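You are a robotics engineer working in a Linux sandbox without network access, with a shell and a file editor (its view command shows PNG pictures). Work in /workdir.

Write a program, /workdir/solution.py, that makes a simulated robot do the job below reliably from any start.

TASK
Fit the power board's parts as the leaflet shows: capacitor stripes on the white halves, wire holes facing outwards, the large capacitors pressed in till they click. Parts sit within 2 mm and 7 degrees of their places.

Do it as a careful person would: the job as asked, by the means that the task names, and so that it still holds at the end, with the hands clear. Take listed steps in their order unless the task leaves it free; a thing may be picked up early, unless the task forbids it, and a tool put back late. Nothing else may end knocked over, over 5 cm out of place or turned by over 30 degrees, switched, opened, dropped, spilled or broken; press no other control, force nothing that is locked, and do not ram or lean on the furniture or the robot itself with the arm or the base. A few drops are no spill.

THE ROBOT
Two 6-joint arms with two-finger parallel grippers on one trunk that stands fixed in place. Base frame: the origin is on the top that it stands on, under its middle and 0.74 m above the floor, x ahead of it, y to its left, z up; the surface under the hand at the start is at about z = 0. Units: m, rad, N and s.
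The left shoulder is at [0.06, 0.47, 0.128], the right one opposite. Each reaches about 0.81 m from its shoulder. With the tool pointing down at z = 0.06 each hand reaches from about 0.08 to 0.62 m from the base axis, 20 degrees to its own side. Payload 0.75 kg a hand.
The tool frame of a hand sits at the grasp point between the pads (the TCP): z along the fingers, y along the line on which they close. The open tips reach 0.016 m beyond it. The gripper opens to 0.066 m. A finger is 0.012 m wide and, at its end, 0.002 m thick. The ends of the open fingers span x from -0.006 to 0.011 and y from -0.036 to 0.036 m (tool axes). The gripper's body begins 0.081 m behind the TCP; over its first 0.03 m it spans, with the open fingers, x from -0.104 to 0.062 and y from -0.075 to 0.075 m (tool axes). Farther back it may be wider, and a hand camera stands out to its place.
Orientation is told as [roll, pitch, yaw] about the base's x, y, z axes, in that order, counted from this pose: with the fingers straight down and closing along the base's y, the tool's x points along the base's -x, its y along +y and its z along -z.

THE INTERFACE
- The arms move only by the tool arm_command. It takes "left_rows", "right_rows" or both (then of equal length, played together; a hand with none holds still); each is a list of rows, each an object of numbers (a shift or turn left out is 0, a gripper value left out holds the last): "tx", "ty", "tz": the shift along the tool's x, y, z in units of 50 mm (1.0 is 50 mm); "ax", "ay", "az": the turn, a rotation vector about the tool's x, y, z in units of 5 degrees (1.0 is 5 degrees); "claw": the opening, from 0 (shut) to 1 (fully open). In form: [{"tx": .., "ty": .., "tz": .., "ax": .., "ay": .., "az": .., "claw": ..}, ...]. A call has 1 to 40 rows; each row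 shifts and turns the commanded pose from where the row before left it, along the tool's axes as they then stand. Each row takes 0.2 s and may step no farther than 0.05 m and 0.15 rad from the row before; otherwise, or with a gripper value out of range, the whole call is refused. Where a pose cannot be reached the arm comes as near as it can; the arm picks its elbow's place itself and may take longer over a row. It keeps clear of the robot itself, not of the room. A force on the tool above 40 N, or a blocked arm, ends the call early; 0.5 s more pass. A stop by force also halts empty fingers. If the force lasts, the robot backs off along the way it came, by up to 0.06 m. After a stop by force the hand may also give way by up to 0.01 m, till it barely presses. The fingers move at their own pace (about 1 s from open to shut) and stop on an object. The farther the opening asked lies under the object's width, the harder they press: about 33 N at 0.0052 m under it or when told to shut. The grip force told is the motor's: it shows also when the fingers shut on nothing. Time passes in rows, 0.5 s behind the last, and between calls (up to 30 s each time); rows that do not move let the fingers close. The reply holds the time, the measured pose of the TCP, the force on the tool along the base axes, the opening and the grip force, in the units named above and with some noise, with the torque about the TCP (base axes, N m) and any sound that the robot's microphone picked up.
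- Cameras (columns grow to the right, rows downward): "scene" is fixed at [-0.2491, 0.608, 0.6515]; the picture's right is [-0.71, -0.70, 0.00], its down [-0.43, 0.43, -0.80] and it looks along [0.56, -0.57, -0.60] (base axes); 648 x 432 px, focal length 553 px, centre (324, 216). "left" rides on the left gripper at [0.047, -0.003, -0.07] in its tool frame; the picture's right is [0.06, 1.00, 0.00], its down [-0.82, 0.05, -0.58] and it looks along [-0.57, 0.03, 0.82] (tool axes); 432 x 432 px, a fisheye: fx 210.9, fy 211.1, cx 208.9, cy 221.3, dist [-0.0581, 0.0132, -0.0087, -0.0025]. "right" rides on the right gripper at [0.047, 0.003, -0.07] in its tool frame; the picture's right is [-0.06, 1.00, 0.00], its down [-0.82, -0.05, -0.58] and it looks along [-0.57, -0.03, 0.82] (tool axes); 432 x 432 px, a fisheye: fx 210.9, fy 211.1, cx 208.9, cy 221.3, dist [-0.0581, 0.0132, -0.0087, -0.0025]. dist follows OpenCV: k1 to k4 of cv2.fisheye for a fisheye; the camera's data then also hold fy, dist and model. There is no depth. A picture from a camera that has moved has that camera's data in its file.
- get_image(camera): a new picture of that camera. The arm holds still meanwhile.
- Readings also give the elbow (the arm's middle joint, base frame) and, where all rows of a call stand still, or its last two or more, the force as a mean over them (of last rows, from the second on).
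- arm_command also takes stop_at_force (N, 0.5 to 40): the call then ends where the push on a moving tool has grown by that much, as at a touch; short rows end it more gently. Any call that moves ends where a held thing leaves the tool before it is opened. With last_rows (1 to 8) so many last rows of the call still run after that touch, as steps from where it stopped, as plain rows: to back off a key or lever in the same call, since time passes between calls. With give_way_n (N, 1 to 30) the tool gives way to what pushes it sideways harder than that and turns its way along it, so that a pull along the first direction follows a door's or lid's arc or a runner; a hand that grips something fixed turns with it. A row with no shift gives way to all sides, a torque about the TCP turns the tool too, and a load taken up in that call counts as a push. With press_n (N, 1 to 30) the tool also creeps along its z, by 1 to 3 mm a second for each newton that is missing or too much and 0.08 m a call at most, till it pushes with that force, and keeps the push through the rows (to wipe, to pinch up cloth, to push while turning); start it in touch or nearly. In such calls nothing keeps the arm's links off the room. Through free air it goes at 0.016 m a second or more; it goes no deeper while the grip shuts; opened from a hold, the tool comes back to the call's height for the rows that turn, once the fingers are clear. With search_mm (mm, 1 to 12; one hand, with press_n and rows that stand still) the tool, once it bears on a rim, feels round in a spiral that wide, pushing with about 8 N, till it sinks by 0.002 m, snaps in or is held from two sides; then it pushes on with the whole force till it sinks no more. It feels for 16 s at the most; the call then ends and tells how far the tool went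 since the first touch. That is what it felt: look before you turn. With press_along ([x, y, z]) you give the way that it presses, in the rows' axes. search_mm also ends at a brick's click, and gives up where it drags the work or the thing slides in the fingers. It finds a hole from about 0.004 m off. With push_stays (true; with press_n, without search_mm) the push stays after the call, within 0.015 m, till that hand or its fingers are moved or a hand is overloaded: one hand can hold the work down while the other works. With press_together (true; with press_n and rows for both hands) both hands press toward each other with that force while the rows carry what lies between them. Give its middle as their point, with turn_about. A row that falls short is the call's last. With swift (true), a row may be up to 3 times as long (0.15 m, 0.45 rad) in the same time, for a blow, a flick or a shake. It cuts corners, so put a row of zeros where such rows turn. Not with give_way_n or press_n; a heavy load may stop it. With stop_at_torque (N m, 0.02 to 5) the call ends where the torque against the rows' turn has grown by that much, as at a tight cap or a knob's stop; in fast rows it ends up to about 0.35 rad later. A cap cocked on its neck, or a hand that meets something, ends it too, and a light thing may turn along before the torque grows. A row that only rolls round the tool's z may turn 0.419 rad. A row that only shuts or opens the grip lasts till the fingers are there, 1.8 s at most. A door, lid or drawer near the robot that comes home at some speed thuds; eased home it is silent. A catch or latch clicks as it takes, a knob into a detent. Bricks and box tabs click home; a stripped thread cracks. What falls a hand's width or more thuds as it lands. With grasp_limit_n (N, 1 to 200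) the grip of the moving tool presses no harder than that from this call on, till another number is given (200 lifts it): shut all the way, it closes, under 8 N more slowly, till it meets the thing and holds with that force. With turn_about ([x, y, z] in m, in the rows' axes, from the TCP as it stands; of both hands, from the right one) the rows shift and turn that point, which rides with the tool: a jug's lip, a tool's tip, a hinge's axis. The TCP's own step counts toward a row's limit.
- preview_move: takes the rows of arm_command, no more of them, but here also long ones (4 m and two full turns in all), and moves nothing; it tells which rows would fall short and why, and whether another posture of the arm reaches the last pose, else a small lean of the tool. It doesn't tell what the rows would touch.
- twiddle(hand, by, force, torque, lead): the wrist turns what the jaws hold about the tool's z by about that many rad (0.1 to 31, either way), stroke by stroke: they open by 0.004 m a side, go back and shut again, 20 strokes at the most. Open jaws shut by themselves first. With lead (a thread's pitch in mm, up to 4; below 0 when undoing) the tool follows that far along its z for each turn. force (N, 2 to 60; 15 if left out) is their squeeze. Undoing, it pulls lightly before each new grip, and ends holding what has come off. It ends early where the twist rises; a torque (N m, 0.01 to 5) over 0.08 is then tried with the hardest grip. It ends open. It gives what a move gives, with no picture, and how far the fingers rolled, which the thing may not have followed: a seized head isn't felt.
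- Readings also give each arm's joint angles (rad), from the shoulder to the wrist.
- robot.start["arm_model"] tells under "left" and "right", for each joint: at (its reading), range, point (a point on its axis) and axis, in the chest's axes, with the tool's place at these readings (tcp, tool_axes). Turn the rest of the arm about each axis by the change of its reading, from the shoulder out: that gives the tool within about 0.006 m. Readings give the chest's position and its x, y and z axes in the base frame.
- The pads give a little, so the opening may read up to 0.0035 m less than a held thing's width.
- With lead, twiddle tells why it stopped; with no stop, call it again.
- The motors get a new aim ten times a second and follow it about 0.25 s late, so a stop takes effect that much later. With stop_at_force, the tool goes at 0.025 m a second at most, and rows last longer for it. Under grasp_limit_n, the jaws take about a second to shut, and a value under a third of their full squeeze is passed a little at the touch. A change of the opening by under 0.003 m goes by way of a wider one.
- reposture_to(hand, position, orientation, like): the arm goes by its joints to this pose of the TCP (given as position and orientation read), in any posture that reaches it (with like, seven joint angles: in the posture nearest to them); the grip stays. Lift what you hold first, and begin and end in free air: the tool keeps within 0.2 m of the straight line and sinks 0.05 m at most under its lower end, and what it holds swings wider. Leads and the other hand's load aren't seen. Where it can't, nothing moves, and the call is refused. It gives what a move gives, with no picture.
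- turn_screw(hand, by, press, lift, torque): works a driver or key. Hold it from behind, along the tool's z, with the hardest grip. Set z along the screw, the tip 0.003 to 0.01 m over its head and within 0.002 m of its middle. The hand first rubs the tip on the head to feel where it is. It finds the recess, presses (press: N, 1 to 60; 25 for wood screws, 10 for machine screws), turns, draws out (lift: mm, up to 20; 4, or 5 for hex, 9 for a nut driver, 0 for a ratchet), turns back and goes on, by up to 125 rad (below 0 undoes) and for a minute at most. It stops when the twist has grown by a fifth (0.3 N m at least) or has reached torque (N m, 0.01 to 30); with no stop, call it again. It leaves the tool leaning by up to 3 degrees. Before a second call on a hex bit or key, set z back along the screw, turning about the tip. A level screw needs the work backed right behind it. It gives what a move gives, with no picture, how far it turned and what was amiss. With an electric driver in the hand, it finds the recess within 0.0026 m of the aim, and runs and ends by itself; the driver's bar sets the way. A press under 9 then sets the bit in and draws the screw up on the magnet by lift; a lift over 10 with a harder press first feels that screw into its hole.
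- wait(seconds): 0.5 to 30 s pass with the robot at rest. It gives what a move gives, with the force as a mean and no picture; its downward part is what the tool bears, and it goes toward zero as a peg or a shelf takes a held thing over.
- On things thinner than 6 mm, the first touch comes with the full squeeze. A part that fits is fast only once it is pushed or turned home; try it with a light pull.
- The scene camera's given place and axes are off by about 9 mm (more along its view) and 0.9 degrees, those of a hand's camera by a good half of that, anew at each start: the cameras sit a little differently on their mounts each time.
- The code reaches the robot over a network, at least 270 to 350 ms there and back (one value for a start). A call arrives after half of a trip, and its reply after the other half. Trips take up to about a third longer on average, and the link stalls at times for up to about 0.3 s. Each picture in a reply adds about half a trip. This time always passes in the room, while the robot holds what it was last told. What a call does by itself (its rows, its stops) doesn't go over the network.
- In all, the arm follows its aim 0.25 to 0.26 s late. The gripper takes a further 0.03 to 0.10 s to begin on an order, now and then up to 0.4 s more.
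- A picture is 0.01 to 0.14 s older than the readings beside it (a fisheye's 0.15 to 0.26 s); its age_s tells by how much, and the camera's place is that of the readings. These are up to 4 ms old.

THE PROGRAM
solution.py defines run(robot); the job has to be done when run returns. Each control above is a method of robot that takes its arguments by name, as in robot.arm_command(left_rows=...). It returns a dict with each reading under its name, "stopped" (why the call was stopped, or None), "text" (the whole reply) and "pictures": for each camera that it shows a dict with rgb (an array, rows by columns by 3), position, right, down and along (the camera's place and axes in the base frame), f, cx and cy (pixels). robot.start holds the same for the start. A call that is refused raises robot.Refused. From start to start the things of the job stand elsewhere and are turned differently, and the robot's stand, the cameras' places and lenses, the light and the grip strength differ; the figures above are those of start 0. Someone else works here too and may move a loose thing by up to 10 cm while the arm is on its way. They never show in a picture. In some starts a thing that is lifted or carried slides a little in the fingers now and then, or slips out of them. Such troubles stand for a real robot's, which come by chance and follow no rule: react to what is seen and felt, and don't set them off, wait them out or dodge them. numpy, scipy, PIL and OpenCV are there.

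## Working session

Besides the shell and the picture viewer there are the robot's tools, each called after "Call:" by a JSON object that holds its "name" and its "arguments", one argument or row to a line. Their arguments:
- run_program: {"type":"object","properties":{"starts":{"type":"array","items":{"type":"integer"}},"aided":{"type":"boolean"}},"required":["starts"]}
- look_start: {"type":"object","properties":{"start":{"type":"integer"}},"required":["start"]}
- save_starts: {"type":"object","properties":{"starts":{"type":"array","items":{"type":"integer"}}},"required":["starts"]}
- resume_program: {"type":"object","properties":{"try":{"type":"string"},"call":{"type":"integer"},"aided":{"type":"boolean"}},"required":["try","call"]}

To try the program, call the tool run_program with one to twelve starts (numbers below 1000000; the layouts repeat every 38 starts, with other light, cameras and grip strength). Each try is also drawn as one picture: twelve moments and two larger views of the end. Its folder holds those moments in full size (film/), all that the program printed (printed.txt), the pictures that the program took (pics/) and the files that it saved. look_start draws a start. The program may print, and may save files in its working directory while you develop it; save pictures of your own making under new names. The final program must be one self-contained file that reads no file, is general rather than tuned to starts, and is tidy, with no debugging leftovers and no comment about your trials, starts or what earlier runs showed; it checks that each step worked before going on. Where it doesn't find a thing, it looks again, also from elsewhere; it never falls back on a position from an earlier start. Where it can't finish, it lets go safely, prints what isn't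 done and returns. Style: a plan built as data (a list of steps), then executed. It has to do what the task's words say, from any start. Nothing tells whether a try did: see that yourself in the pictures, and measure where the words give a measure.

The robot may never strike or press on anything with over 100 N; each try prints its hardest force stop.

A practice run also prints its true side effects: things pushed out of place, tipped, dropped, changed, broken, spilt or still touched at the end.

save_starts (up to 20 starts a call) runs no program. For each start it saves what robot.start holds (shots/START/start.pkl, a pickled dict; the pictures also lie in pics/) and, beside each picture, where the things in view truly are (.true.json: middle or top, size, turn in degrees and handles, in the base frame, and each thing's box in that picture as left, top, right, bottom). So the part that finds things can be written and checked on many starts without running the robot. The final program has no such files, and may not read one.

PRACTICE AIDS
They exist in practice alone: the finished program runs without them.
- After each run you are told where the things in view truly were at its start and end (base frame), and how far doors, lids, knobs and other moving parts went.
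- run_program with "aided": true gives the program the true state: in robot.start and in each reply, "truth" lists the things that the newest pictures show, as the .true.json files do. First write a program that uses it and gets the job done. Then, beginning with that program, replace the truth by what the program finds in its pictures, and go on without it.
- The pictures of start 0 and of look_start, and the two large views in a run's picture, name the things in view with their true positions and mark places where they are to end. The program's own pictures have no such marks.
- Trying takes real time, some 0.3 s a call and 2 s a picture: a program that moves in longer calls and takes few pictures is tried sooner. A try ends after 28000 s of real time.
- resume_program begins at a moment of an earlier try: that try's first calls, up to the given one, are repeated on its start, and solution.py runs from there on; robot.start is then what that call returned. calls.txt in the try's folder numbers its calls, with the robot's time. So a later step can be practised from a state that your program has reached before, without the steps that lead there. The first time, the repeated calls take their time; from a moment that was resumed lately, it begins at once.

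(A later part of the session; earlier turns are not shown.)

```bash
cd /workdir; cat src/72_blocks.py
```

```text
# ---------------------------------------------------------------- parts that stick in a block

SWINGS = np.array([46, 38, 30, 22]) * DEG
STEADY = 0.05


def hold_down(angle):
    """The push (N) that keeps a block down while a part in it is tipped. The arm adds to it as the angle grows."""
    return np.interp(abs(angle), (15 * DEG, 40 * DEG), (22, 11))


def rocked(grasp, angle, rise):
    """The tool's pose in a part's upright frame, when it has tipped that part onto an edge under one finger."""
    axis = np.cross(UP, grasp.pose[:3, 1])
    return shift(z=rise + grasp.width / 2 * abs(np.sin(angle))) @ pose(turn(axis * angle)) @ grasp.pose


def straightened(M, width):
    """The pose of a part of this width that leans on an edge, once it is set upright."""
    axis = np.cross(M[:3, 2], UP)
    lean = np.linalg.norm(axis)
    return pose(turn(unit(axis) * np.arcsin(min(lean, 1))) @ M[:3, :3], M[:3, 3] - UP * lean * width / 2)


def brink(block, frame, grasp, angle):
    """The side of a block towards which a part in it is tipped by an angle, and how far that side is."""
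    normals, way = block.normals[0, :4], frame[:3, :3] @ grasp.pose[:3, 1] * np.sign(angle)
    distances = np.maximum(block.offsets[0, :4] - normals @ frame[:3, 3], MM) / np.maximum(normals @ way, 1e-6)
    return distances.argmin(), distances.min()


def rim(block, side):
    """Points on a block, in a row a little within one of its sides."""
    a, b = block.corners[0, [side, side - 1 if side else 3]] - block.normals[0, side] * 0.012 + UP * BLOCK_TOP
    length = np.linalg.norm(b - a)
    return [a + (b - a) * along / length for along in np.linspace(0.015, length - 0.015, int(length / 0.02))]


def block_agreement(flats):
    """How well two flat pictures agree where they show a block."""
    patterns, seen = [tints(140 * rgb, np.full(3, 140.0)) for rgb, _ in flats], flats[0][1] * flats[1][1]
    pink = cv2.dilate(np.maximum(*(likeness(tint, "pink", 1.5) for tint in patterns)), np.ones((7, 7))) > 0.5
    a, b = (np.stack([detail(tint[..., 0], seen), 3 * detail(tint[..., 1], seen)]) for tint in patterns)
    return agreement(a * pink, b * pink)


class Puller(Hands):
    """Gets parts out of a block that would come up with them."""

    def __init__(self, robot):
        super().__init__(robot)
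        self.rockings = []

    def rocked_ways(self, part):
        """The directions in which a part was tipped before."""
        return [way for kind, point, way in self.rockings
                if kind is part.kind and np.linalg.norm(point - part.centre) < 0.05]

    def block_under(self, part):
        """The block in which a part may stand, or None."""
        blocks = (self.blocks[i:i + 1] for i in range(len(self.blocks.corners)))
        stands = abs(part.pose[2, 2]) > (0.55 if self.rocked_ways(part) else 0.88) and part.foot > 0.003
        return next((block for block in blocks if stands and block.gap(speck(part.centre)) < 0.02), None)

    @staticmethod
    def stroke(route, hold, block, side):
        """How hard it is to lever a part out to one side with a hold, and how far it can be tipped there."""
        kind, grasp, frame = route.part.kind, hold.grasp, straightened(route.rest, hold.grasp.width)
        support = brink(block, frame, grasp, side)[1]
        levers = grasp.width / 2 - side * moved(inverse(route.spin), kind.pins) @ grasp.pose[:3, 1]
        load = levers.sum() / (kind.shoulder - moved(grasp.pose, PAD)[2] + 0.007 + 0.6 * grasp.width)
        cost = 2 * load * (1 + load) + (2.5 - support / STEADY) * (support < STEADY)
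        obstacles = route.fixed + route.others
        for angle in SWINGS:
            postures = [hold.arm.reach(frame @ rocked(grasp, side * angle * share, 0.003)) for share in (0, 0.5, 1)]
            if all(q is not None for q in postures) and abs(np.diff(postures, axis=0)).max() < 1:
                if min(clearance(hold.arm, q, hand(grasp.width), obstacles) for q in postures[1:]) > 0.001:
                    return cost + 4 * (SWINGS[0] - angle), side * angle
        return cost + 5, 0.0

    def rocking_hold(self, route, block):
        """The best deep hold for levering a part out, and the angles to which it tips the part in turn."""
        kind, options, before = route.part.kind, [], self.rocked_ways(route.part)
        deepest = max(kind.round * (kind.shoulder - 0.02), 0.0095)
        for arm, grip, lean, flip in itertools.product(self.arms, kind.grips(), (0, 15, -15, 30, -30), (1, -1)):
            grasps = (make_grasp(kind, *grip, lean, flip, deepest + up, 0.0) for up in (0, 0.002, 0.004))
            if hold := next(filter(None, (route.picking(arm, grasp) for grasp in grasps)), None):
                (easier, first), (harder, second) = sorted(self.stroke(route, hold, block, side) for side in (1, -1))
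                way = route.rest[:3, :3] @ hold.grasp.pose[:3, 1]
                cost = 0.6 * hold.cost + easier + 0.3 * harder + 2.5 * sum((way @ other) ** 2 for other in before)
                options.append((cost, hold, [first, second]))
        if not options:
            raise Cramped(f"there is no room to grasp the {kind.name} in its block")
        options.sort(key=lambda option: option[0])
        for _, hold, angles in options[:8]:
            frame = straightened(route.rest, hold.grasp.width)
            if brink(block, frame, hold.grasp, angles[0])[1] > STEADY or self.steadying(hold, block, frame, angles[0]):
                return hold, angles
        return options[0][1:]

    def steadying(self, hold, block, frame, angle):
        """The free hand's poses for holding a block down if it would tip along with a part, the best first."""
        arm, (side, support) = hold.arm, brink(block, frame, hold.grasp, angle)
        if support > STEADY:
            return []
        tools = [shift(z=up) @ frame @ rocked(hold.grasp, angle * share, 0.003)
                 for share in (0, 0.5, 1) for up in (0, 0.02)]
        postures = [q for q in map(arm.joints, tools) if q is not None] + [arm.at] * bool(self.held(arm))
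        swept = together(together(arm.bodies(q, hand(hold.grasp.width))) for q in postures)
        obstacles = TABLE + POST + HOLDER.at(self.board) + self.foreign + self.solids() + swept
        plans = (self.poking([self.other(arm)], [point], obstacles, 0.007) for point in rim(block, (side + 2) % 4))
        return sorted((tool for _, (tool,) in filter(None, plans)),
                      key=lambda tool: tilt_of(tool) - 3 * np.linalg.norm(tool[:3, 3] - frame[:3, 3]))

    @contextmanager
    def pressing(self, arm, tools):
        """Has an arm press on a block for a while, in the first of these poses if there is any."""
        if not tools:
            yield
            return
        self.touch(arm, shift(z=0.009) @ tools[0], 0.012)
        try:
            arm.bear(20, FINGERTIPS)
            yield
        finally:
            arm.bear(0)
            arm.move([LIFTED @ tools[0]], free=False)

    @staticmethod
    def tip(part, grasp, frame, goal):
        """Tips a part in small steps, pushing its block down and following as it rises. Tells whether it went along."""
        def state():
            now = inverse(frame) @ arm.here() @ inverse(grasp.pose)
            lean = grasp.pose[:3, 1] @ now[:3, 2]
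            return np.arcsin(lean), np.clip(now[2, 3] - grasp.width / 2 * abs(lean), 0, PIN_DEPTH)

        arm = part.holder
        start = state()[0]
        with suppress(Trouble):
            arm.bear(hold_down(start))
            for angle in np.linspace(start, goal, 2 + int(abs(goal - start) / (8 * DEG)))[1:]:
                arm.move([frame @ rocked(grasp, angle, state()[1])], free=False, push=hold_down(angle))
                if angle * goal > 0 and arm.opening > part.width + 0.0035:
                    return False
        if arm.opening < part.width - 0.004:
            raise Trouble(f"the {part.kind.name} slipped out of the fingers")
        return True

    def comes_free(self, part):
        """Lifts a part a little, and tells from two pictures whether its block stays. If not, it is lowered again."""
        arm, flats = part.holder, []
        tool, plane = arm.here(), shift(*self.where(part)[:2, 3], BLOCK_TOP)
        for height in (0.008, 0.019):
            arm.move([shift(z=height) @ tool], step=0.004, free=False, rest=2)
            view, blockers = self.look(arm), self.solids() + part.solids().at(arm.here())
            planes = (blend(np.eye(4), arm.here() @ inverse(tool), share) @ plane for share in (0, 0.5, 1))
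            flats.append([view.flat(M, (80, 80), 1.0, blockers) for M in planes])
        staying, trailing, riding = map(block_agreement, zip(*flats))
        if staying > max(0.43, trailing - 0.05, riding - 0.19) and arm.here()[2, 3] > tool[2, 3] + 0.01:
            return True
        arm.move([shift(z=0.001) @ tool], step=0.004, free=False)
        return False

    def pull_out(self, part, block):
        """Takes a part off a block. Pins that stick are levered out by tipping the part to one side or the other."""
        if part.pose[2, 2] < 0:
            part.pose = part.pose @ shift(z=part.kind.size[2]) @ pose(rx(np.pi))
        route, sunk = Route(self, part), part.foot < BLOCK_TOP - 0.002
        hold, angles = self.rocking_hold(route, block)
        arm, grasp, free = hold.arm, hold.grasp, False
        self.rockings.append((part.kind, part.centre, route.rest[:3, :3] @ grasp.pose[:3, 1]))
        self.seize(hold, part, route.spin)
        frame = straightened(arm.here() @ inverse(grasp.pose), grasp.width)
        try:
            free = not sunk and self.comes_free(part)
            for angle in filter(None, angles * 2):
                if not free:
                    with self.pressing(self.other(arm), self.steadying(hold, block, frame, angle)):
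                        free = self.tip(part, grasp, frame, angle) and self.comes_free(part)
            if not free:
                self.tip(part, grasp, frame, 0.0)
                free = self.comes_free(part)
        finally:
            if not free:
                self.blocks_in_doubt = True
                self.release(part)
        if not free:
            raise Setback(f"the {part.kind.name} sticks in its block")
        arm.move([shift(z=0.03) @ arm.here()])
        self.inspect(part)
```

```bash
cd /workdir; cat src/70_handling.py src/37_travel.py; cat runs/031_start111/printed.txt | tail -30
```

```text
# ---------------------------------------------------------------- handling a part

ROLLS = np.array([-135, -45, 45, 135]) * DEG
ROLLING_HAND = column(118, (-145, -84)) + column(84, (-225, -62)) + prism(
    rectangle((-45, 45), (-45, 45), -64), rectangle((-30, 30), (-30, 30), 20))
FINGERTIPS = shift(x=0.005, z=0.016)
POKES = LOOKS + [(tilt, leaning(tilt * DEG, azimuth * DEG) @ pointing((azimuth + roll) * DEG))
                 for tilt in (50, 56) for azimuth in range(0, 360, 10) for roll in (165, 180, 195)]
SHADED = 2.5
SHOVE = 0.035


def meeting_options():
    """Costs, places and turns for two hands that meet, the best first."""
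    options = [((swing / 50) ** 2 + (lean / 40) ** 2 + (tip / 25) ** 2 + ((z - 0.1) / 0.07) ** 2 + 8 * dx,
                np.array([dx, 0, z]), rz(swing * DEG) @ ry(lean * DEG) @ rx(tip * DEG))
               for swing in (0, 20, -20, 40, -40, 60, -60) for lean in (0, 22, -22, 45, -45, 90, -90, 180)
               for tip in (0, 15, -15) for z in (0.1, 0.135, 0.18, 0.25) for dx in (0, 0.04, 0.12)]
    return sorted(options, key=lambda option: option[0])


MEETINGS = meeting_options()


def same_spin(seen, before):
    """A round part's pose, turned about its own axis to lie as near as it can to an earlier one."""
    R = seen[:3, :3].T @ before[:3, :3]
    return seen @ pose(rz(np.arctan2(R[1, 0] - R[0, 1], R[0, 0] + R[1, 1])))


class Hands(Bench):
    """Picks parts up, looks at them in the hand and passes them on."""

    def __init__(self, robot):
        super().__init__(robot)
        self.tried, self.poked = [], []

    @staticmethod
    def where(part):
        return part.holder.here() @ part.pose if part.holder else part.pose

    def spot(self, arm, part):
        """The pose of a part right before the fingers, as this arm's camera sees it."""
        kind, before = part.kind, self.where(part)
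        centre, reach = moved(before, kind.middle), 0.01 if part.holder else 0.007
        view, neighbours = self.look(arm), self.solids(None, part)
        glimpse = Glimpse(view, centre, kind.radius + 0.02, 0.1 * MM, blockers=neighbours, lenience=2)
        doubt = [0.05] * 3 + [0.004] * 3 if part.holder else [0.03, 0.03, 0.1, 0.004, 0.004, 0.0012]
        fits = Fits(kind, [glimpse], before[:3, :3], centre, doubt).shake(8, 0.05, 0.002)
        fits.scan(disc(reach, 0.001) @ glimpse.axes.T, 8).draw(3, 2)
        fits.shake(4, 0.04, 0.001).draw(2, 1.5, 1.2, 1).rank(1, 1)
        if fits.share[0] < 0.25 or np.linalg.norm(fits.centre[0] - centre) > reach + 0.002 * bool(part.holder):
            raise Trouble(f"the {kind.name} does not show where it was")
        return same_spin(fits.pose(), before) if kind.round else fits.pose()

    def close_on(self, hold, part, grasp):
        """Brings a hand's fingers round a part, guided by its camera, and shuts them."""
        arm = hold.arm
        self.travel(arm, arm.reach(self.where(part) @ grasp @ STAND_OFF), hold.opening, rest=2)
        seen = self.spot(arm, part)
        tool = seen @ grasp
        arm.move([tool @ shift(z=-0.028), tool @ shift(z=-0.004)], rest=1, stop_at_force=30)
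        arm.move([tool], rest=1)
        if arm.settle(tool, within(2.5, 1.3, 1)) > 4:
            raise Trouble(f"the fingers did not get round the {part.kind.name}")
        arm.grip(0.0)
        if not -0.0045 < arm.opening - hold.grasp.width < 0.002:
            self.let_go(arm, hold.opening)
            raise Trouble(f"the fingers missed the {part.kind.name}")
        part.pose, part.holder, part.width, part.measured = inverse(arm.here()) @ seen, arm, arm.opening, False
        part.pose = shift(y=-part.centre[1]) @ part.pose

    @staticmethod
    def let_go(arm, opening):
        """Opens the fingers and draws them back."""
        arm.grip(opening)
        arm.move([arm.here() @ STAND_OFF], step=0.02, rest=1)

    def release(self, part):
        """Leaves a held part where it is."""
        arm = part.holder
        arm.bear(0)
        part.pose, part.holder = self.where(part), None
        self.let_go(arm, part.width + 0.008)

    def seize(self, hold, part, spin):
        """Grasps a loose part, and notes that this way has been tried."""
        grasp = spin @ hold.grasp.pose
        self.tried.append(part.pose @ grasp)
        self.close_on(hold, part, grasp)

    def pick(self, hold, part, spin):
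        self.seize(hold, part, spin)
        hold.arm.move([LIFTED @ hold.arm.here()])

    def slide(self, part, view):
        """How far a part has slid in the fingers, across the sight of its hand's camera."""
        glimpse = Glimpse(view, part.centre, part.kind.radius + 0.014, MM, part.holder.here(), lenience=SHADED)
        steps = np.arange(-8, 8.1, 0.25)[:, None] * MM * unit(np.cross(glimpse.axes[:, 2], AXES[1]))
        fits = Fits(part.kind, [glimpse], [part.pose[:3, :3]] * len(steps), part.centre + steps, 1.0).rank(1.2, 1)
        return np.linalg.norm(fits.centre[0] - part.centre) if fits.share[0] > 0.1 else np.inf

    def meeting(self, giver, relative, fit):
        """Postures for both arms in which the taker's tool has this pose in the giver's, and which fit accepts."""
        taker, a, b = self.other(giver), UP, relative[:3, 2]
        across = unit(a - b)
        down = unit(a + b + 1e-3 * np.cross(across, AXES[0] + AXES[1] / 3))
        own = np.stack([np.cross(across, down), across, down], 1)
        ideal = np.diag([-giver.sign, giver.sign, -1.0]) @ own.T
        ground = np.array([max(self.board[0, 3] - 0.125, 0.1), 0, 0])
        scenery, best = self.scenery(), (np.inf, None)
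        for cost, place, turned in MEETINGS:
            if cost >= best[0]:
                break
            tool = pose(turned @ ideal, ground + place)
            mine = giver.joints(tool)
            theirs = None if mine is None else taker.reach(tool @ relative)
            if theirs is not None:
                cost += strain(theirs) + fit(mine, theirs, scenery)
                best = min(best, (cost, (mine, theirs)), key=lambda option: option[0])
        if not np.isfinite(best[0]):
            raise Trouble("the hands find no place to meet")
        return best[1]

    def inspect(self, part):
        """Measures how a part sits in the fingers, from the other camera's views of it as the wrist rolls."""
        giver, kind = part.holder, part.kind
        taker = self.other(giver)
        R = ry((140, 115, 150)[part.troubles % 3] * DEG)
        relative = pose(R, UP * part.centre[2] - R @ (SIGHT * 0.12 + taker.mount[:3, 3]))

        def fit(mine, theirs, scenery):
            if np.any(mine[:5] < EASY_LOW[:5]) or np.any(mine[:5] > EASY_HIGH[:5]):
                return np.inf
            rolling = ROLLING_HAND + part.solids()
            room = min(clearance(giver, mine, rolling, scenery), clearance(taker, theirs, hand(FULL_OPENING), scenery))
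            return strain(np.r_[mine[:5], 0]) if room > 0.012 else np.inf

        mine, theirs = self.meeting(giver, relative, fit)
        rolls = (ROLLS + (0, 25, -25)[part.troubles % 3] * DEG)[::1 if giver.at[5] < 0 else -1]
        self.travel(giver, np.r_[mine[:5], rolls[0]], rest=2)
        self.travel(taker, theirs, FULL_OPENING, rest=2)
        glimpses = [Glimpse(self.look(giver), part.centre, kind.radius + 0.02, 0.15 * MM, giver.here(), lenience=2)]
        for roll in rolls:
            if roll != rolls[0]:
                giver.follow(giver.joint_line(giver.at, np.r_[giver.at[:5], roll]), rest=2)
            view = self.look(taker)
            glimpses.append(Glimpse(view, part.centre, kind.radius + 0.022, 0.15 * MM, giver.here(), True, lenience=2))
        fits = fit_held(kind, glimpses, part.pose)
        if fits.share[0] < 0.2:
            raise Trouble(f"the {kind.name} does not show in the fingers")
        part.pose, part.measured = fits.pose(), True

    def hand_over(self, hold, part, spin):
        giver, taker, grasp = part.holder, hold.arm, spin @ hold.grasp.pose
        relative = part.pose @ grasp

        def fit(mine, theirs, scenery):
            tool = giver.tool(mine)
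            back, away = taker.reach(tool @ relative @ STAND_OFF), giver.reach(tool @ STAND_OFF)
            if back is None or away is None or giver.reach(tool) is None:
                return np.inf
            carried = self.carried(giver), hand(hold.opening)
            room = min(clearance(giver, mine, carried[0], scenery), clearance(taker, theirs, carried[1], scenery),
                       clearance(giver, away, carried[0], scenery), clearance(taker, back, carried[1], scenery))
            return strain(mine) if room > 0.012 else np.inf

        self.travel(giver, self.meeting(giver, relative, fit)[0], rest=1)
        if self.slide(part, self.look(giver)) > 0.002:
            self.inspect(part)
            return
        self.close_on(hold, part, grasp)
        part.passes += 1
        self.let_go(giver, giver.opening + 0.01)

    def put_down(self, part):
        """Lays a held part on a free place of the table."""
        arm, options = part.holder, []
        load, things = self.carried(arm, part.width + 0.008), self.scenery()[1:] + arm.base
        for x, y in itertools.product(np.arange(0.1, 0.45, 0.05), np.arange(0.05, 0.45, 0.05) * SIDE[arm.side]):
            room = column(20, (0, 30)).at(shift(x, y)).gap(things)
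            for tilt, R in LOOKS if room > 0.01 else ():
                depth, own = (-solids.at(pose(R)).bounds[0][:, 2].min() for solids in (load, part.solids()))
                options.append((tilt / 45 + (depth - own) / 0.003 - room / 0.02, pose(R, (x, y, depth + 0.0015))))
        for _, tool in sorted(options, key=lambda option: option[0]):
            postures = [arm.reach(M, part.width + 0.008) for M in (LIFTED @ tool, tool, tool @ STAND_OFF)]
            if all(q is not None and clearance(arm, q, load, things) > 0.008 for q in postures):
                self.travel(arm, postures[0])
                arm.move([tool], rest=1, free=False)
                self.release(part)
                return
        raise Trouble(f"no free place for the {part.kind.name}")

    @staticmethod
    def poking(arms, points, obstacles, room=0.002):
        """An arm, and its tool's poses that bring the shut fingertips to these points, or None."""
        options = []
        for arm, (tilt, R) in itertools.product(arms, POKES):
            tools = [pose(R, point) @ inverse(FINGERTIPS) for point in points]
            postures = [arm.reach(M) for M in [LIFTED @ tools[0]] + tools]
            if all(q is not None for q in postures):
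                cost = tilt / 15 + strain(postures[1]) + 0.1 * effort(arm.at, postures[0])
                options.append((cost, arm, tools, postures))
        for _, arm, tools, postures in sorted(options, key=lambda option: option[0]):
            if all(clearance(arm, q, hand(0.0), obstacles) > room for q in postures):
                return arm, tools
        return None

    def touch(self, arm, tool, depth):
        """Brings shut fingers to a pose above something, and lowers them by so much or till they meet it."""
        self.travel(arm, arm.reach(LIFTED @ tool), 0.0)
        arm.move([tool], rest=1)
        arm.settle(tool, within(3, 1, 1.5))
        arm.sink(FINGERTIPS, (tool @ FINGERTIPS)[2, 3] - depth)

    def shove(self, part):
        """Pushes a part that can't be grasped where it lies to where it has more room."""
        scenery, solids = self.scenery(part), part.solids()
        things, shoulder = scenery[1:] + together(arm.base for arm in self.arms), self.nearest_arm(part.centre).shoulder

        def promise(way):
            radius = np.linalg.norm((part.centre + way * SHOVE - shoulder)[:2])
            room = min(solids.at(shift(*way * SHOVE + UP * 0.003)).gap(things), 0.02)
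            return 40 * room - 12 * abs(radius - np.clip(radius, 0.2, 0.45))

        options = []
        for way in ROUND[::2, :, 0]:
            behind = ((part.centre - solids.corners) @ way).max() + 0.012
            start = (part.centre - way * behind) * [1, 1, 0] + UP * (max(part.foot, 0) + 0.005)
            if plan := self.poking(self.arms, [start, start + way * (SHOVE + 0.01)], scenery):
                repeats = sum(np.linalg.norm(start - point) < 0.012 for point in self.poked)
                merit = self.graspability(part, shift(*way * SHOVE) @ part.pose) + promise(way) - 2 * repeats
                options.append((merit, start, way, *plan))
        if not options:
            raise Cramped(f"there is no way to get at the {part.kind.name}")
        _, start, way, arm, tools = max(options, key=lambda option: option[0])
        self.poked.append(start)
        self.travel(arm, arm.reach(LIFTED @ tools[0]), 0.0)
        arm.move(tools + [shift(*-way * 0.008) @ LIFTED @ tools[1]], step=0.006, stop_at_force=25)
        part.pose = shift(*way * SHOVE) @ part.pose

    def graspability(self, part, elsewhere):
        """How many ways there would be to grasp a part in another pose, on a log scale."""
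        now, part.pose = part.pose, elsewhere
        holds = Route(self, part).starts()
        part.pose = now
        return np.log1p(len(holds))

# ---------------------------------------------------------------- ways through the room

TABLE = box((-1500, 1500), (-1500, 1500), (-300, 0))
POST = column(52, (0, 85)) + prism(rectangle((-30, 30), (-30, 30), 60), rectangle((-190, -110), (-40, 40), 560))
BEYOND = (box((300, 900), (548, 900), (0, 125)) + box((560, 900), (580, 900), (0, 350))
          + box((200, 900), (-900, -470), (0, 80)))


def effort(a, b):
    """How long the way between two postures is, roughly in seconds."""
    return np.linalg.norm((b - a) * [2, 2, 1.5, 0.8, 1, 0.8])


def clearance(arm, q, carried, obstacles):
    """The room that an arm in this posture has to the obstacles and to itself."""
    front, upper = arm.bodies(q, carried)
    return min(front.gap(obstacles), front[:-1].gap(upper + arm.base))


def is_clear(arm, stops, room_at, room):
    """Whether the way through these postures keeps its distance, which may shrink towards its ends."""
    way = [stops[0]] + [q for a, b in zip(stops, stops[1:]) for q in arm.joint_line(a, b, 0.4)]
    first, last = (room_at(q) - MM for q in (way[0], way[-1]))
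    order = np.random.default_rng(0).permutation(len(way))
    return all(room_at(way[i]) > min(room, first + 0.15 * room * i, last + 0.15 * room * (len(way) - 1 - i))
               for i in order)


def ways_out(arm, q):
    """Postures that lie above or behind a posture."""
    tool = arm.tool(q)
    poses = [shift(z=up) @ tool for up in (0.04, 0.09, 0.16)] + [tool @ shift(z=-back) for back in (0.05, 0.12)]
    raised = [q - [0, lift, 0, 0, 0, 0] for lift in (0.15, 0.35) if q[1] - lift > EASY_LOW[1]]
    return [p for p in map(arm.reach, poses) if p is not None] + raised


def find_way(arm, goal, opening, carried, obstacles):
    """A clear way from the arm's posture to another, as postures a row apart, or None."""
    def length(stops):
        return sum(effort(a, b) + 0.03 for a, b in zip(stops, stops[1:]))

    def room_at(q):
        return min(clearance(arm, q, carried, obstacles), 2 * arm.leeway(q, opening))

    outs = [[]] + [[q] for q in ways_out(arm, arm.at)]
    ins = [[]] + [[q] for q in ways_out(arm, goal)]
    options = sorted(([arm.at, *a, *b, goal] for a in outs for b in ins), key=length)
    rng = np.random.default_rng(0)
    detours = []
    for stops in options * 4:
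        middle = (arm.at + goal) / 2 + rng.normal(size=6) * [0.3, 0.25, 0.25, 0.3, 0.3, 0.8] - [0, 0.3, 0, 0, 0, 0]
        half = len(stops) // 2
        detours.append([*stops[:half], np.clip(middle, EASY_LOW, EASY_HIGH), *stops[half:]])
    for room, stops in itertools.product((0.02, 0.008), options + sorted(detours, key=length)):
        if is_clear(arm, stops, room_at, room):
            return [q for a, b in zip(stops, stops[1:]) for q in arm.joint_line(a, b)]
    return None

fit the heat sink at (72, 42) mm of the board: the left arm does not reach far enough
fit the heat sink at (72, 42) mm of the board: no clear way for the left arm
All parts are fitted.
```

```bash
cd /workdir; cat src/80_job.py src/75_fitting.py src/35_arm.py
```

```text
# ---------------------------------------------------------------- the job

class Job(Fitter):
    """The steps of the plan, and what to do when one of them fails."""

    def __init__(self, robot):
        super().__init__(robot)
        self.places = [Place(*entry) for entry in LEAFLET]
        self.mishaps = (Trouble, robot.Refused, ValueError, IndexError, cv2.error)

    def take(self, part, goals=()):
        """Gets a loose part into a hand, or else moves it to where that can be done."""
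        if block := self.block_under(part):
            return self.pull_out(part, block)
        route = Route(self, part, goals)
        holds = goals and route.find() or route.starts()
        return self.pick(holds[0], part, route.spin) if holds else self.shove(part)

    def make_room(self, part):
        """Looks at a part's nearest neighbour, and takes it away if it is really there."""
        gaps = {other: other.solids().gap(part.solids()) for other in self.parts if other.loose and other is not part}
        for other in sorted((other for other in gaps if gaps[other] < Solids.FAR), key=gaps.get):
            with suppress(Cramped):
                found = self.examine(other)
                return found and self.take(found)
        raise Trouble(f"there is no way to get at the {part.kind.name}")

    def advance(self, place):
        """Makes the next move that brings a part to a place."""
        part, goals = self.held(*self.arms), place.poses(self.board)
        if part and (part.kind.name != place.name or part.troubles > 3):
            return self.put_down(part)
        if self.board_in_doubt:
            return self.find_board()
        if self.blocks_in_doubt and not part:
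            return self.survey()
        if place.part:
            return self.confirm(place)
        if not part:
            part = self.locate(place.name, sum(other.name == place.name and not other.part for other in self.places))
            try:
                return self.take(part, goals)
            except Cramped:
                return self.make_room(part)
        route = Route(self, part, goals)
        holds = route.find()
        if not part.measured and (len(holds) < 2 or part.troubles):
            return self.inspect(part)
        if len(holds) > 1:
            return self.hand_over(holds[1], part, route.spin)
        if not holds:
            return self.put_down(part)
        return self.insert(part, place, route.placing(part.holder, holds[0].grasp)[1])

    def fit(self, place):
        for _ in range(16):
            if place.done:
                return
            self.advance(place)
        raise Trouble(f"no headway with {place}")

    def review(self):
        """Looks over the whole board from several sides, and again at any part that does not seem to sit well."""
        views = []
        for x in (-0.06, 0.0, 0.06):
            point, pair = moved(self.board, (x, 0, 0.015)), []
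            for _ in range(2):
                pair += filter(None, [self.look_at(self.nearest_arm(point), point, 0.16, pair)])
            views += pair
        self.track_board(views[-1])
        for place in self.places:
            if place.part:
                place.done = sits_well(self.seating(place, best_views(views, place.part.centre, 4)))

    def draw_back(self):
        """Frees both hands and takes them out of the way."""
        if part := self.held(*self.arms):
            self.put_down(part)
        for arm in self.arms:
            self.park(arm)

    def recover(self):
        """Gets the hands clear after a trouble, and looks for a part that has slipped out."""
        part, lost = self.held(*self.arms), False
        if part:
            part.troubles, part.measured = part.troubles + 1, False
            lost = part.holder.opening < part.width - 0.004
        if lost:
            part.pose, part.holder = self.where(part), None
            part.pose = shift(z=-part.foot) @ part.pose
        for arm in sorted(self.arms, key=lambda arm: bool(self.held(arm))):
            if clearance(arm, arm.at, self.carried(arm), self.scenery() + self.body(self.other(arm))) < 0.012:
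                with suppress(Trouble):
                    if self.held(arm):
                        arm.move([LIFTED @ arm.here()])
                    else:
                        self.let_go(arm, arm.opening + 0.006)
        for arm in self.arms:
            self.park(arm)
        if lost:
            self.search(part.kind.name, part.centre)

    def attempt(self, step):
        """Does a step, again and again if it fails. Tells whether it was done."""
        tries = step.tries
        while tries > 0:
            try:
                step.action(*step.arguments)
                return True
            except self.mishaps as mishap:
                print(f"{step.title}: {mishap}")
                tries -= getattr(mishap, "tries", 1)
                with suppress(*self.mishaps):
                    self.recover()
        return False


@dataclass
class Step:
    """A step of the plan. Without one that is vital, those after it make no sense."""
    title: str
    action: Callable
    arguments: tuple = ()
    tries: int = 3
    vital: bool = False


def make_plan(job):
    return [
        Step("find the board and calibrate the arms", job.calibrate, vital=True),
        Step("find the parts", job.survey, vital=True),
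        *(Step(f"fit {place}", job.fit, (place,), tries=8) for place in job.places),
        Step("look over the board", job.review),
        *(Step(f"make sure of {place}", job.fit, (place,), tries=3) for place in job.places),
    ]


def run(robot):
    job = Job(robot)
    try:
        for step in make_plan(job):
            if not job.attempt(step) and step.vital:
                break
    finally:
        job.attempt(Step("draw the hands back", job.draw_back))
        undone = [str(place) for place in job.places if not place.done]
        print("Not done: " + "; ".join(undone) if undone else "All parts are fitted.")


# ---------------------------------------------------------------- fitting a part to the board

PIN_TIPS = shift(z=-PIN_DEPTH)
ENTERED = 0.0028
CLICKING = "large capacitor"


@dataclass(eq=False)
class Place:
    """A place of the leaflet, the part that is in it, and whether that was seen to sit well."""
    name: str
    x: float
    y: float
    degrees: float
    part: Part = None
    clicked: bool = False
    done: bool = False

    def __str__(self):
        return f"the {self.name} at ({self.x}, {self.y}) mm of the board"

    def poses(self, board):
        """The poses in which a part is right here."""
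        return [board @ place_pose(self.x, self.y, self.degrees + angle) for angle in KINDS[self.name].turns]

    def nearest(self, board, M):
        """The right pose that is turned most like this one."""
        return min(self.poses(board), key=lambda right: apart(right, M)[1])


class HoleSearch:
    """Where the holes may lie beside the aim, after the pins have missed them at some points."""

    STEP = 0.25 * MM
    GRID = np.stack(np.meshgrid(*[np.arange(-20, 21) * STEP] * 2), -1)

    def __init__(self):
        squared = (self.GRID ** 2).sum(-1)
        self.odds = np.exp(-squared / (2 * (0.7 * MM) ** 2)) + 0.04 * np.exp(-squared / (2 * (1.8 * MM) ** 2))

    def missed(self, point):
        self.odds *= 1 - 0.9 / (1 + (np.linalg.norm(self.GRID - point, axis=-1) / MM) ** 8)

    def best(self):
        return self.GRID.reshape(-1, 2)[cv2.GaussianBlur(self.odds, (0, 0), 0.9 * MM / self.STEP).argmax()]


class Fitter(Puller):
    """Puts held parts into the board and sees to it that they sit well."""

    def peck(self, part, aim):
        """Sets a part's pins down lightly on a point of the board. Tells where their tips end up."""
        arm, tips = part.holder, part.pose @ PIN_TIPS
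        arm.move([shift(z=0.005) @ aim @ inverse(tips)], rest=1)
        arm.settle(aim, within(1.3, 0.45, 0.45), tips, loose=(1,), tries=6)
        arm.sink(tips, aim[2, 3] - PIN_DEPTH)
        for force, least in zip((9, 14) if part.kind.name == CLICKING else (3, 7), (-np.inf, 0.0012)):
            if least < aim[2, 3] - (arm.here() @ tips)[2, 3] < ENTERED:
                arm.bear(force, tips)
        return (arm.here() @ tips)[:3, 3]

    def press(self, arm, tip, place):
        """Presses a part home: lightly, or ever harder till it clicks. A stop by force ends that."""
        with suppress(Trouble):
            for force in (10, 16, 21, 25) if place.name == CLICKING else (7,):
                if force < 12 or not (arm.clicked or place.clicked):
                    arm.bear(force, tip)
        place.clicked |= arm.clicked

    def find_holes(self, part, goal):
        """Tries points round a held part's place till its pins go in. It gives up if the part has slid."""
        arm, local, search = part.holder, inverse(self.board) @ goal, HoleSearch()
        self.travel(arm, arm.reach(LIFTED @ goal @ inverse(part.pose)), rest=2)
        for _ in range(1 + part.troubles):
            view = self.look(arm)
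            self.track_board(view)
            goal = self.board @ local
            if self.slide(part, view) > 0.0011:
                return False
            for _ in range(3):
                tips = moved(inverse(goal), self.peck(part, goal @ shift(*search.best())))
                if tips[2] < -ENTERED:
                    return True
                search.missed(tips[:2])
            arm.move([shift(z=0.014) @ goal @ inverse(part.pose)], rest=1)
        part.troubles += 1
        return False

    def insert(self, part, place, goal):
        """Presses a held part home and lets go. If its pins don't go in, it has to be measured again."""
        arm = part.holder
        arm.clicked = place.clicked = False
        if self.find_holes(part, goal):
            self.press(arm, part.pose, place)
            place.part, part.fitted = part, True
            self.release(part)
        else:
            part.measured = False
            arm.move([LIFTED @ goal @ inverse(part.pose)])

    def seating(self, place, views):
        """Where a fitted part is seen to be, in its place's frame, or None if it does not show there."""
        part, kind = place.part, place.part.kind
        goal = place.nearest(self.board, part.pose)
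        centre, neighbours = moved(goal, kind.middle), self.solids(None, part)
        glimpses = [Glimpse(view, centre, kind.radius + 0.016, 0.3 * MM, blockers=neighbours, lenience=SHADED)
                    for view in views]
        centres = centre + np.arange(4)[:, None] * 0.002 * UP
        fits = Fits(kind, glimpses, [goal[:3, :3]] * 4, centres, [0.08, 0.08, 0.05, 0.0015, 0.0015, 0.003])
        fits.vary(HALF_TURNS[:2]).shake(3, 0.06, 0.001)
        fits.bonus = 22.0 * len(views) * (np.einsum("hij,ij->h", fits.R, goal[:3, :3]) > 2)
        fits.draw(3, 2, 1.5, 1.2, 1).rank(1, 1)
        if fits.share[0] < 0.15:
            return None
        return inverse(place.nearest(self.board, fits.pose())) @ fits.pose()

    def press_home(self, place, seen):
        """Presses on a fitted part's top with shut fingers."""
        part = place.part
        top = (place.poses(self.board)[0] @ shift(z=seen[2, 3] + part.kind.size[2]))[:3, 3]
        if plan := self.poking(self.arms, [top + UP * 0.003], self.scenery(part)):
            arm, (tool,) = plan
            arm.clicked = False
            self.touch(arm, tool, 0.006 + seen[2, 3])
            self.press(arm, FINGERTIPS, place)
            arm.move([LIFTED @ tool])

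    def confirm(self, place, views=()):
        """Looks whether a part sits well. It is pressed if it stands high, and counts as loose if it is astray."""
        views, point = list(views), moved(place.poses(self.board)[0], place.part.kind.middle)
        for pressed in (False, True):
            for count in (2, 4):
                for _ in range(count - len(views)):
                    views += filter(None, [self.look_at(self.nearest_arm(point), point, 0.13, views)])
                seen = self.seating(place, views)
                if sits_well(seen, pressed):
                    break
            if sits_well(seen, pressed) and (pressed or place.clicked or place.name != CLICKING):
                place.done, place.part.pose = True, place.nearest(self.board, place.part.pose)
                return
            if pressed or seen is None or np.hypot(*seen[:2, 3]) > 0.003 or apart(seen, np.eye(4))[1] > 20 * DEG:
                break
            self.press_home(place, seen)
            views = []
        place.part.fitted, place.part, place.done = False, None, False
        self.board_in_doubt = True
        raise Trouble(f"{place} does not sit well")


def sits_well(seen, pressed=False):
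    """Whether a part is seen to be at its place. Heights show least well, so one that was pressed may seem higher."""
    return (seen is not None and np.hypot(*seen[:2, 3]) < 0.0018 and seen[2, 3] < (0.0025 if pressed else 0.0014)
            and apart(seen, np.eye(4))[1] < 5.5 * DEG)


# ---------------------------------------------------------------- motion

FULL_OPENING = 0.066
ROW_SHIFT, ROW_TURN = 0.048, 0.145
STILL = {"tx": 0.0}


class Trouble(Exception):
    """A step did not work out. That uses up so many of its tries."""
    tries = 1


class Setback(Trouble):
    """A step did not work out, though it went through many ways."""
    tries = 3


class Cramped(Trouble):
    """There is no room to get at a part."""


class Arm(Kinematics):
    """Drives one arm. The aims lead the motors by as much as friction and weight hold them back."""

    FRICTION = np.array([0.0022, 0.0025, 0.002, 0.0035, 0.0035, 0.003])
    LOADED_FRICTION = np.array([0.0, 0.00975, 0.0055, 0.0, 0.0, 0.0])
    SAG = np.array([0.0, 0.0165, 0.0075, 0.0, 0.001, 0.0])
    SCATTER = np.array([0.0017, 0.003, 0.003, 0.0025, 0.0025, 0.0025])
    STIFFNESS = np.array([43, 265, 227, 14, 37, 14])

    def __init__(self, side, robot, team):
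        super().__init__(side, robot.start)
        self.robot, self.team, self.bias, self.clicked = robot, team, np.zeros(6), False
        self.read(robot.start)
        self.take_aim(self.at)

    def read(self, reply):
        roll, pitch, yaw = reply[self.side + "_orientation"]
        self.at = self.nominal_joints(pose(pointing(yaw, pitch, roll), reply[self.side + "_position"]))
        self.opening = reply[self.side + "_grip_width"]
        self.clicked |= "snap" in str(reply.get("heard"))
        self.reply = reply

    def take_aim(self, guess):
        """Sets the aim to where the arm is, so that later rows count from a known pose. Else it is guessed."""
        told = {key: self.reply[f"{self.side}_{key}"] for key in ("position", "orientation")}
        try:
            reply = self.robot.reposture_to(hand=self.side, like=self.reply[self.side + "_joint angles"], **told)
        except self.robot.Refused:
            self.aim, self.aim_guessed = guess, True
            return
        self.aim, self.aim_guessed = self.at, False
        self.read(reply)

    def here(self):
        return self.tool(self.at)

    def look(self):
        view = View(self.robot.get_image(camera=self.side)["pictures"][self.side], self.grey)
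        self.at = self.nominal_joints(view.told @ inverse(self.told_mount))
        view.arm, view.joints = self, self.at
        view.pose = self.camera(self.at)
        return view

    def rows(self, aims):
        """The rows that take the aim through these joint angles."""
        rows, before = [], self.nominal(self.aim)
        for q in aims:
            goal = self.nominal(q)
            distance, angle = apart(before, goal)
            count = int(max(distance / ROW_SHIFT, angle / ROW_TURN)) + 1
            for after in [blend(before, goal, (i + 1) / count) for i in range(count)]:
                step = to_twist(inverse(before) @ after) / np.repeat([5 * DEG, 0.05], 3)
                rows.append(dict(zip(("ax", "ay", "az", "tx", "ty", "tz"), step.tolist())))
                before = after
            self.aim = q
        return rows

    def send(self, rows, **options):
        """Plays rows. A stop resets the aims of both arms, and a pose out of reach that of this one."""
        held_back = False
        for i in range(0, len(rows), 40):
            self.read(self.robot.arm_command(**{self.side + "_rows": rows[i:i + 40]}, **options))
            held_back |= f"{self.side} hand out of reach" in self.reply["text"]
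            stopped = self.reply["stopped"]
            if stopped:
                for arm in self.team:
                    arm.read(self.reply)
                    arm.take_aim(arm.at)
                raise Trouble(f"the {self.side} arm was stopped: {stopped}")
        if held_back:
            self.barred.append(self.aim)
            self.take_aim(self.at)

    def lead(self, q, directions):
        """How far the aim lies from a posture at which the joints arrive in these directions."""
        load = self.load(q)
        return self.bias - self.SAG * load + directions * (self.FRICTION + self.LOADED_FRICTION * abs(load))

    def rise(self, q, tip=np.eye(4)):
        """How fast each joint lifts the tool, or a frame that rides on it."""
        heights = np.array([(self.tool(q + d) @ tip)[2, 3] for d in np.eye(7, 6) * 1e-5])
        return (heights[:6] - heights[6]) / 1e-5

    def follow(self, path, opening=None, rest=0, free=True, push=0.0, **options):
        """Moves the motors along a path of joint angles, through free air or pushing down with a force.

        A joint that is not to move keeps its aim.
        """
        aims, aim, before, asked = [], self.aim, self.at, np.zeros(6, bool)
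        for q in path:
            moving = abs(q - before) > 0.0005
            lead = self.lead(q, np.sign(q - before))
            if push:
                lead -= push * self.rise(q) / self.STIFFNESS
            aim, before = np.where(moving, q + lead, aim), np.where(moving, q, before)
            aims.append(aim)
            asked |= moving
        rows = self.rows(aims) + [STILL] * rest
        if opening is not None:
            rows[0]["claw"] = min(opening / FULL_OPENING, 1.0)
        self.send(rows, **options)
        if free:
            distance, angle = apart(self.nominal(before), self.nominal(self.at))
            if distance > 0.018 or angle > 7 * DEG:
                self.take_aim(self.aim + self.at - before)
                raise Trouble(f"the {self.side} arm fell short of its aim")
            if rest:
                self.bias = np.clip(self.bias + 0.2 * asked * np.clip(before - self.at, -0.008, 0.008), -0.015, 0.015)

    def sink(self, tip, height):
        """Lowers a frame on the tool by the shoulder alone, which keeps it steadiest, to a height or onto a stop."""
        step = np.zeros(6)
        step[1] = (height - (self.here() @ tip)[2, 3]) / self.rise(self.at, tip)[1]
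        self.follow([self.at + step], rest=1, free=False)

    def bear(self, force, tip=np.eye(4)):
        """Presses a frame on the tool straight down with a force (N). With none, it just stays down."""
        rise = self.rise(self.at, tip)
        lead = self.lead(self.at, -np.sign(rise) * (abs(rise) > 0.1) * (1.0 if force else 0.7))
        self.send(self.rows([self.at + lead - force * rise / self.STIFFNESS]) + [STILL] * 2)

    def grip(self, opening):
        self.send([{"claw": min(opening / FULL_OPENING, 1.0)}])

    def correction(self, goal, tip, tolerance, loose=()):
        """The miss of a frame that rides on the tool, in tolerances, and the joint steps that mend it best.

        Every joint that moves adds scatter, so as few move as need be. Loose joints are left to a later move.
        """
        def miss(q):
            now = self.tool(q) @ tip
            return np.r_[rotvec(goal[:3, :3] @ now[:3, :3].T), goal[:3, 3] - now[:3, 3]] / tolerance

        error = miss(self.at)
        J = np.stack([(error - miss(self.at + d)) / 1e-5 for d in np.eye(6) * 1e-5], 1)
        options = []
        for chosen in itertools.product((False, True), repeat=6):
            used = np.array(chosen)
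            if used[list(loose)].all():
                step = np.zeros(6)
                step[used] = np.linalg.lstsq(J[:, used], error, rcond=None)[0]
                left = np.linalg.norm(error - J @ step)
                step[list(loose)], used[list(loose)] = 0, False
                options.append((np.hypot(left, np.linalg.norm((J * self.SCATTER)[:, used])), step))
        return options[0][0], min(options[1:], key=lambda option: option[0])[1]

    def settle(self, goal, tolerance, tip=np.eye(4), loose=(), tries=2):
        """Brings the tool, or a frame that rides on it, to a pose near by. Tells the miss in tolerances."""
        miss, step = self.correction(goal, tip, tolerance, loose)
        for _ in range(tries):
            if miss > 1:
                self.follow([self.at + step], rest=1)
                miss, step = self.correction(goal, tip, tolerance, loose)
        return miss

    def joint_line(self, start, goal, pace=0.88):
        """Joint angles from start to goal, a row apart."""
        tools = [self.nominal(start + (goal - start) * t) for t in np.linspace(0, 1, 9)]
        steps = np.array([apart(a, b) for a, b in zip(tools, tools[1:])]) / [ROW_SHIFT, ROW_TURN]
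        count = int(8 * steps.max() / pace) + 1
        return [start + (goal - start) * (i + 1) / count for i in range(count)]

    def move(self, tools, step=0.012, **options):
        """Moves the tool in straight lines through these poses."""
        path = [self.at]
        for start, goal in zip([self.here()] + tools, tools):
            distance, angle = apart(start, goal)
            count = int(max(distance / step, angle / 0.12)) + 1
            for i in range(count):
                q = self.joints(blend(start, goal, (i + 1) / count))
                if q is None or np.any(q < JOINT_LOW) or np.any(q > JOINT_HIGH) or abs(q - path[-1]).max() > 1:
                    raise Trouble(f"the {self.side} arm does not reach far enough")
                path.append(q)
        self.follow(path[1:], **options)


def within(degrees, sideways, height):
    """A tolerance for Arm.settle, from degrees and millimetres."""
    return np.array([degrees * DEG] * 3 + [sideways * MM] * 2 + [height * MM])
```

```bash
cd /workdir; cat src/60_cell.py; grep -n -i -E "trouble|steady|pressing|heat sink" runs/031_start111/trace.txt | head -80
```

```text
# ---------------------------------------------------------------- the two arms in the room

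def leaning(tilt, azimuth):
    """The turn that tips the upright by tilt towards an azimuth."""
    return rz(azimuth) @ ry(tilt) @ rz(-azimuth)


SIGHT = ry(-10 * DEG) @ UP
LOOKS = [(tilt, leaning(tilt * DEG, azimuth * DEG) @ pointing(yaw * DEG))
         for tilt in (0, 15, 30, 45) for azimuth in range(0, 360 if tilt else 1, 45) for yaw in range(0, 360, 45)]
UNSEEN = (prism(rectangle((430, 800), (-800, 300), 0), rectangle((625, 800), (-800, 300), 270))
          + box((-100, 900), (-500, 600), (0, 55)))


class Cell:
    """Both arms, and what is known of the things around them."""

    def __init__(self, robot):
        self.robot, self.arms = robot, []
        self.arms += [Arm(side, robot, self.arms) for side in SIDE]
        self.fixtures, self.screens = UNSEEN + BEYOND, Solids()
        self.parts = []

    def other(self, arm):
        return self.arms[1 - self.arms.index(arm)]

    def held(self, *arms):
        """The part that one of these arms holds, or None."""
        return next((part for part in self.parts if part.holder in arms), None)

    def solids(self, holder=None, without=None):
        """The parts that an arm holds, or else those that no arm holds."""
        return together(part.solids() for part in self.parts if part.holder is holder and part is not without)

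    def scenery(self, without=None):
        return TABLE + POST + self.fixtures + self.solids(None, without)

    def carried(self, arm, opening=0.0):
        return hand(max(opening, arm.opening)) + self.solids(arm)

    def body(self, arm):
        return together(arm.bodies(arm.at, self.carried(arm))) + arm.base

    def look(self, arm):
        """A picture from an arm's camera, with the robot and the fixtures known to block its sight."""
        view, other = arm.look(), self.other(arm)
        view.block((fingers(arm.opening) + PALM[[0, 2, 3]]).at(arm.here()) + arm.bodies(arm.at, Solids())[1])
        view.block(together(other.bodies(other.at, hand(other.opening))) + arm.base + other.base + POST + self.screens)
        return view

    def go(self, arm, goal, opening=None, rest=0):
        """Takes an arm to a posture if there is a clear way, and tells whether there was."""
        obstacles = self.scenery() + self.body(self.other(arm))
        cramped = opening and min(clearance(arm, arm.at, self.carried(arm, opening), obstacles),
                                  arm.leeway(arm.at, opening)) < 0.003
        early = None if cramped else opening
        way = find_way(arm, goal, arm.opening if early is None else early, self.carried(arm, early or 0.0), obstacles)
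        if way:
            arm.follow(way, early, rest)
            if arm.aim_guessed:
                arm.take_aim(arm.aim)
            if cramped:
                arm.grip(opening)
        return bool(way)

    def travel(self, arm, goal, opening=None, rest=0):
        """Takes an arm to a posture by a clear way. The other one makes room, unless it holds a part."""
        if goal is None:
            raise Trouble(f"the {arm.side} arm does not reach far enough")
        other = self.other(arm)
        stays = self.held(other) or self.is_parked(other)
        room = clearance(arm, goal, self.carried(arm, opening or 0.0), self.body(other))
        if (stays or room > 0.05) and self.go(arm, goal, opening, rest):
            return
        self.park(arm if stays else other)
        if not self.go(arm, goal, opening, rest):
            raise Trouble(f"no clear way for the {arm.side} arm")

    @staticmethod
    def parking(arm):
        return arm.joints(pose(pointing(), (0.27, 0.37 * SIDE[arm.side], 0.2)))

    def is_parked(self, arm):
        return effort(arm.at, self.parking(arm)) < 0.2

    def park(self, arm):
        for mover in (arm, self.other(arm), arm):
            if not self.is_parked(arm) and not self.is_parked(mover):
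                self.go(mover, self.parking(mover))
        if not self.is_parked(arm):
            raise Trouble(f"no clear way back for the {arm.side} arm")

    def viewpoints(self, arm, target, distance, shun=()):
        """Free postures that show a point to an arm's camera from above, but unlike the shunned views."""
        options, before = [], [unit(target - view.pose[:3, 3]) for view in shun]
        for tilt, R in LOOKS:
            sight = R @ SIGHT
            q = arm.reach(pose(R, target - sight * distance - R @ arm.mount[:3, 3]), FULL_OPENING)
            if q is not None:
                alike = sum(max(0.0, 45 - np.arccos(min(sight @ d, 1.0)) / DEG) for d in before)
                options.append((effort(arm.at, q) + 3 * np.arccos(-sight[2]) ** 2 + 0.02 * tilt + 0.15 * alike, q))
        scenery, carried = self.scenery(), self.carried(arm, FULL_OPENING)
        for _, q in sorted(options, key=lambda option: option[0]):
            if clearance(arm, q, carried, scenery) > 0.012:
                yield q

    def look_at(self, arm, target, distance, shun=()):
        """A picture of a point from about that far, taken with the fingers wide open, or None."""
        for farther in (1, 1.3):
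            for q in self.viewpoints(arm, np.array(target), distance * farther, shun):
                self.travel(arm, q, FULL_OPENING, rest=2)
                return self.look(arm)
        return None

    def nearest_arm(self, point):
        return min(self.arms, key=lambda arm: np.linalg.norm(arm.shoulder - point))
203:1539  == fit the heat sink at (72, 42) mm of the board cpu 155
204:1546  examined heat sink 0.28 -> heat sink [ 393. -189.   30.] t1 foot 4.7 0.45 None
205:1546  support 26 steady [ 182. -155.   12.] t15 cpu 1.1
209:1568  support 26 steady [ 182. -155.   12.] t15 cpu 1.0
210:1573  TROUBLE the left arm does not reach far enough ['__enter__', 'pressing', 'touch', 'travel']
212:1686  examined heat sink 0.29 -> heat sink [ 393. -191.   30.] t0 foot 4.7 0.49 None
213:1686  support 26 steady [ 181. -155.   12.] t15 cpu 1.4
217:1700  support 27 steady [ 181. -155.   12.] t15 cpu 1.3
218:1710  TROUBLE no clear way for the left arm ['__enter__', 'pressing', 'touch', 'travel']
220:1806  examined heat sink 0.19 -> heat sink [ 393. -192.   30.] t1 foot 4.6 0.46 None
235:1903  seat heat sink 2 0.48 [-0.5  0.2  0. ] [-0.2  0.2 -0.4] 
289:2166  seat heat sink 4 0.41 [-0.  -0.2 -0.4] [ 0.3  0.1 -0.6] 
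```

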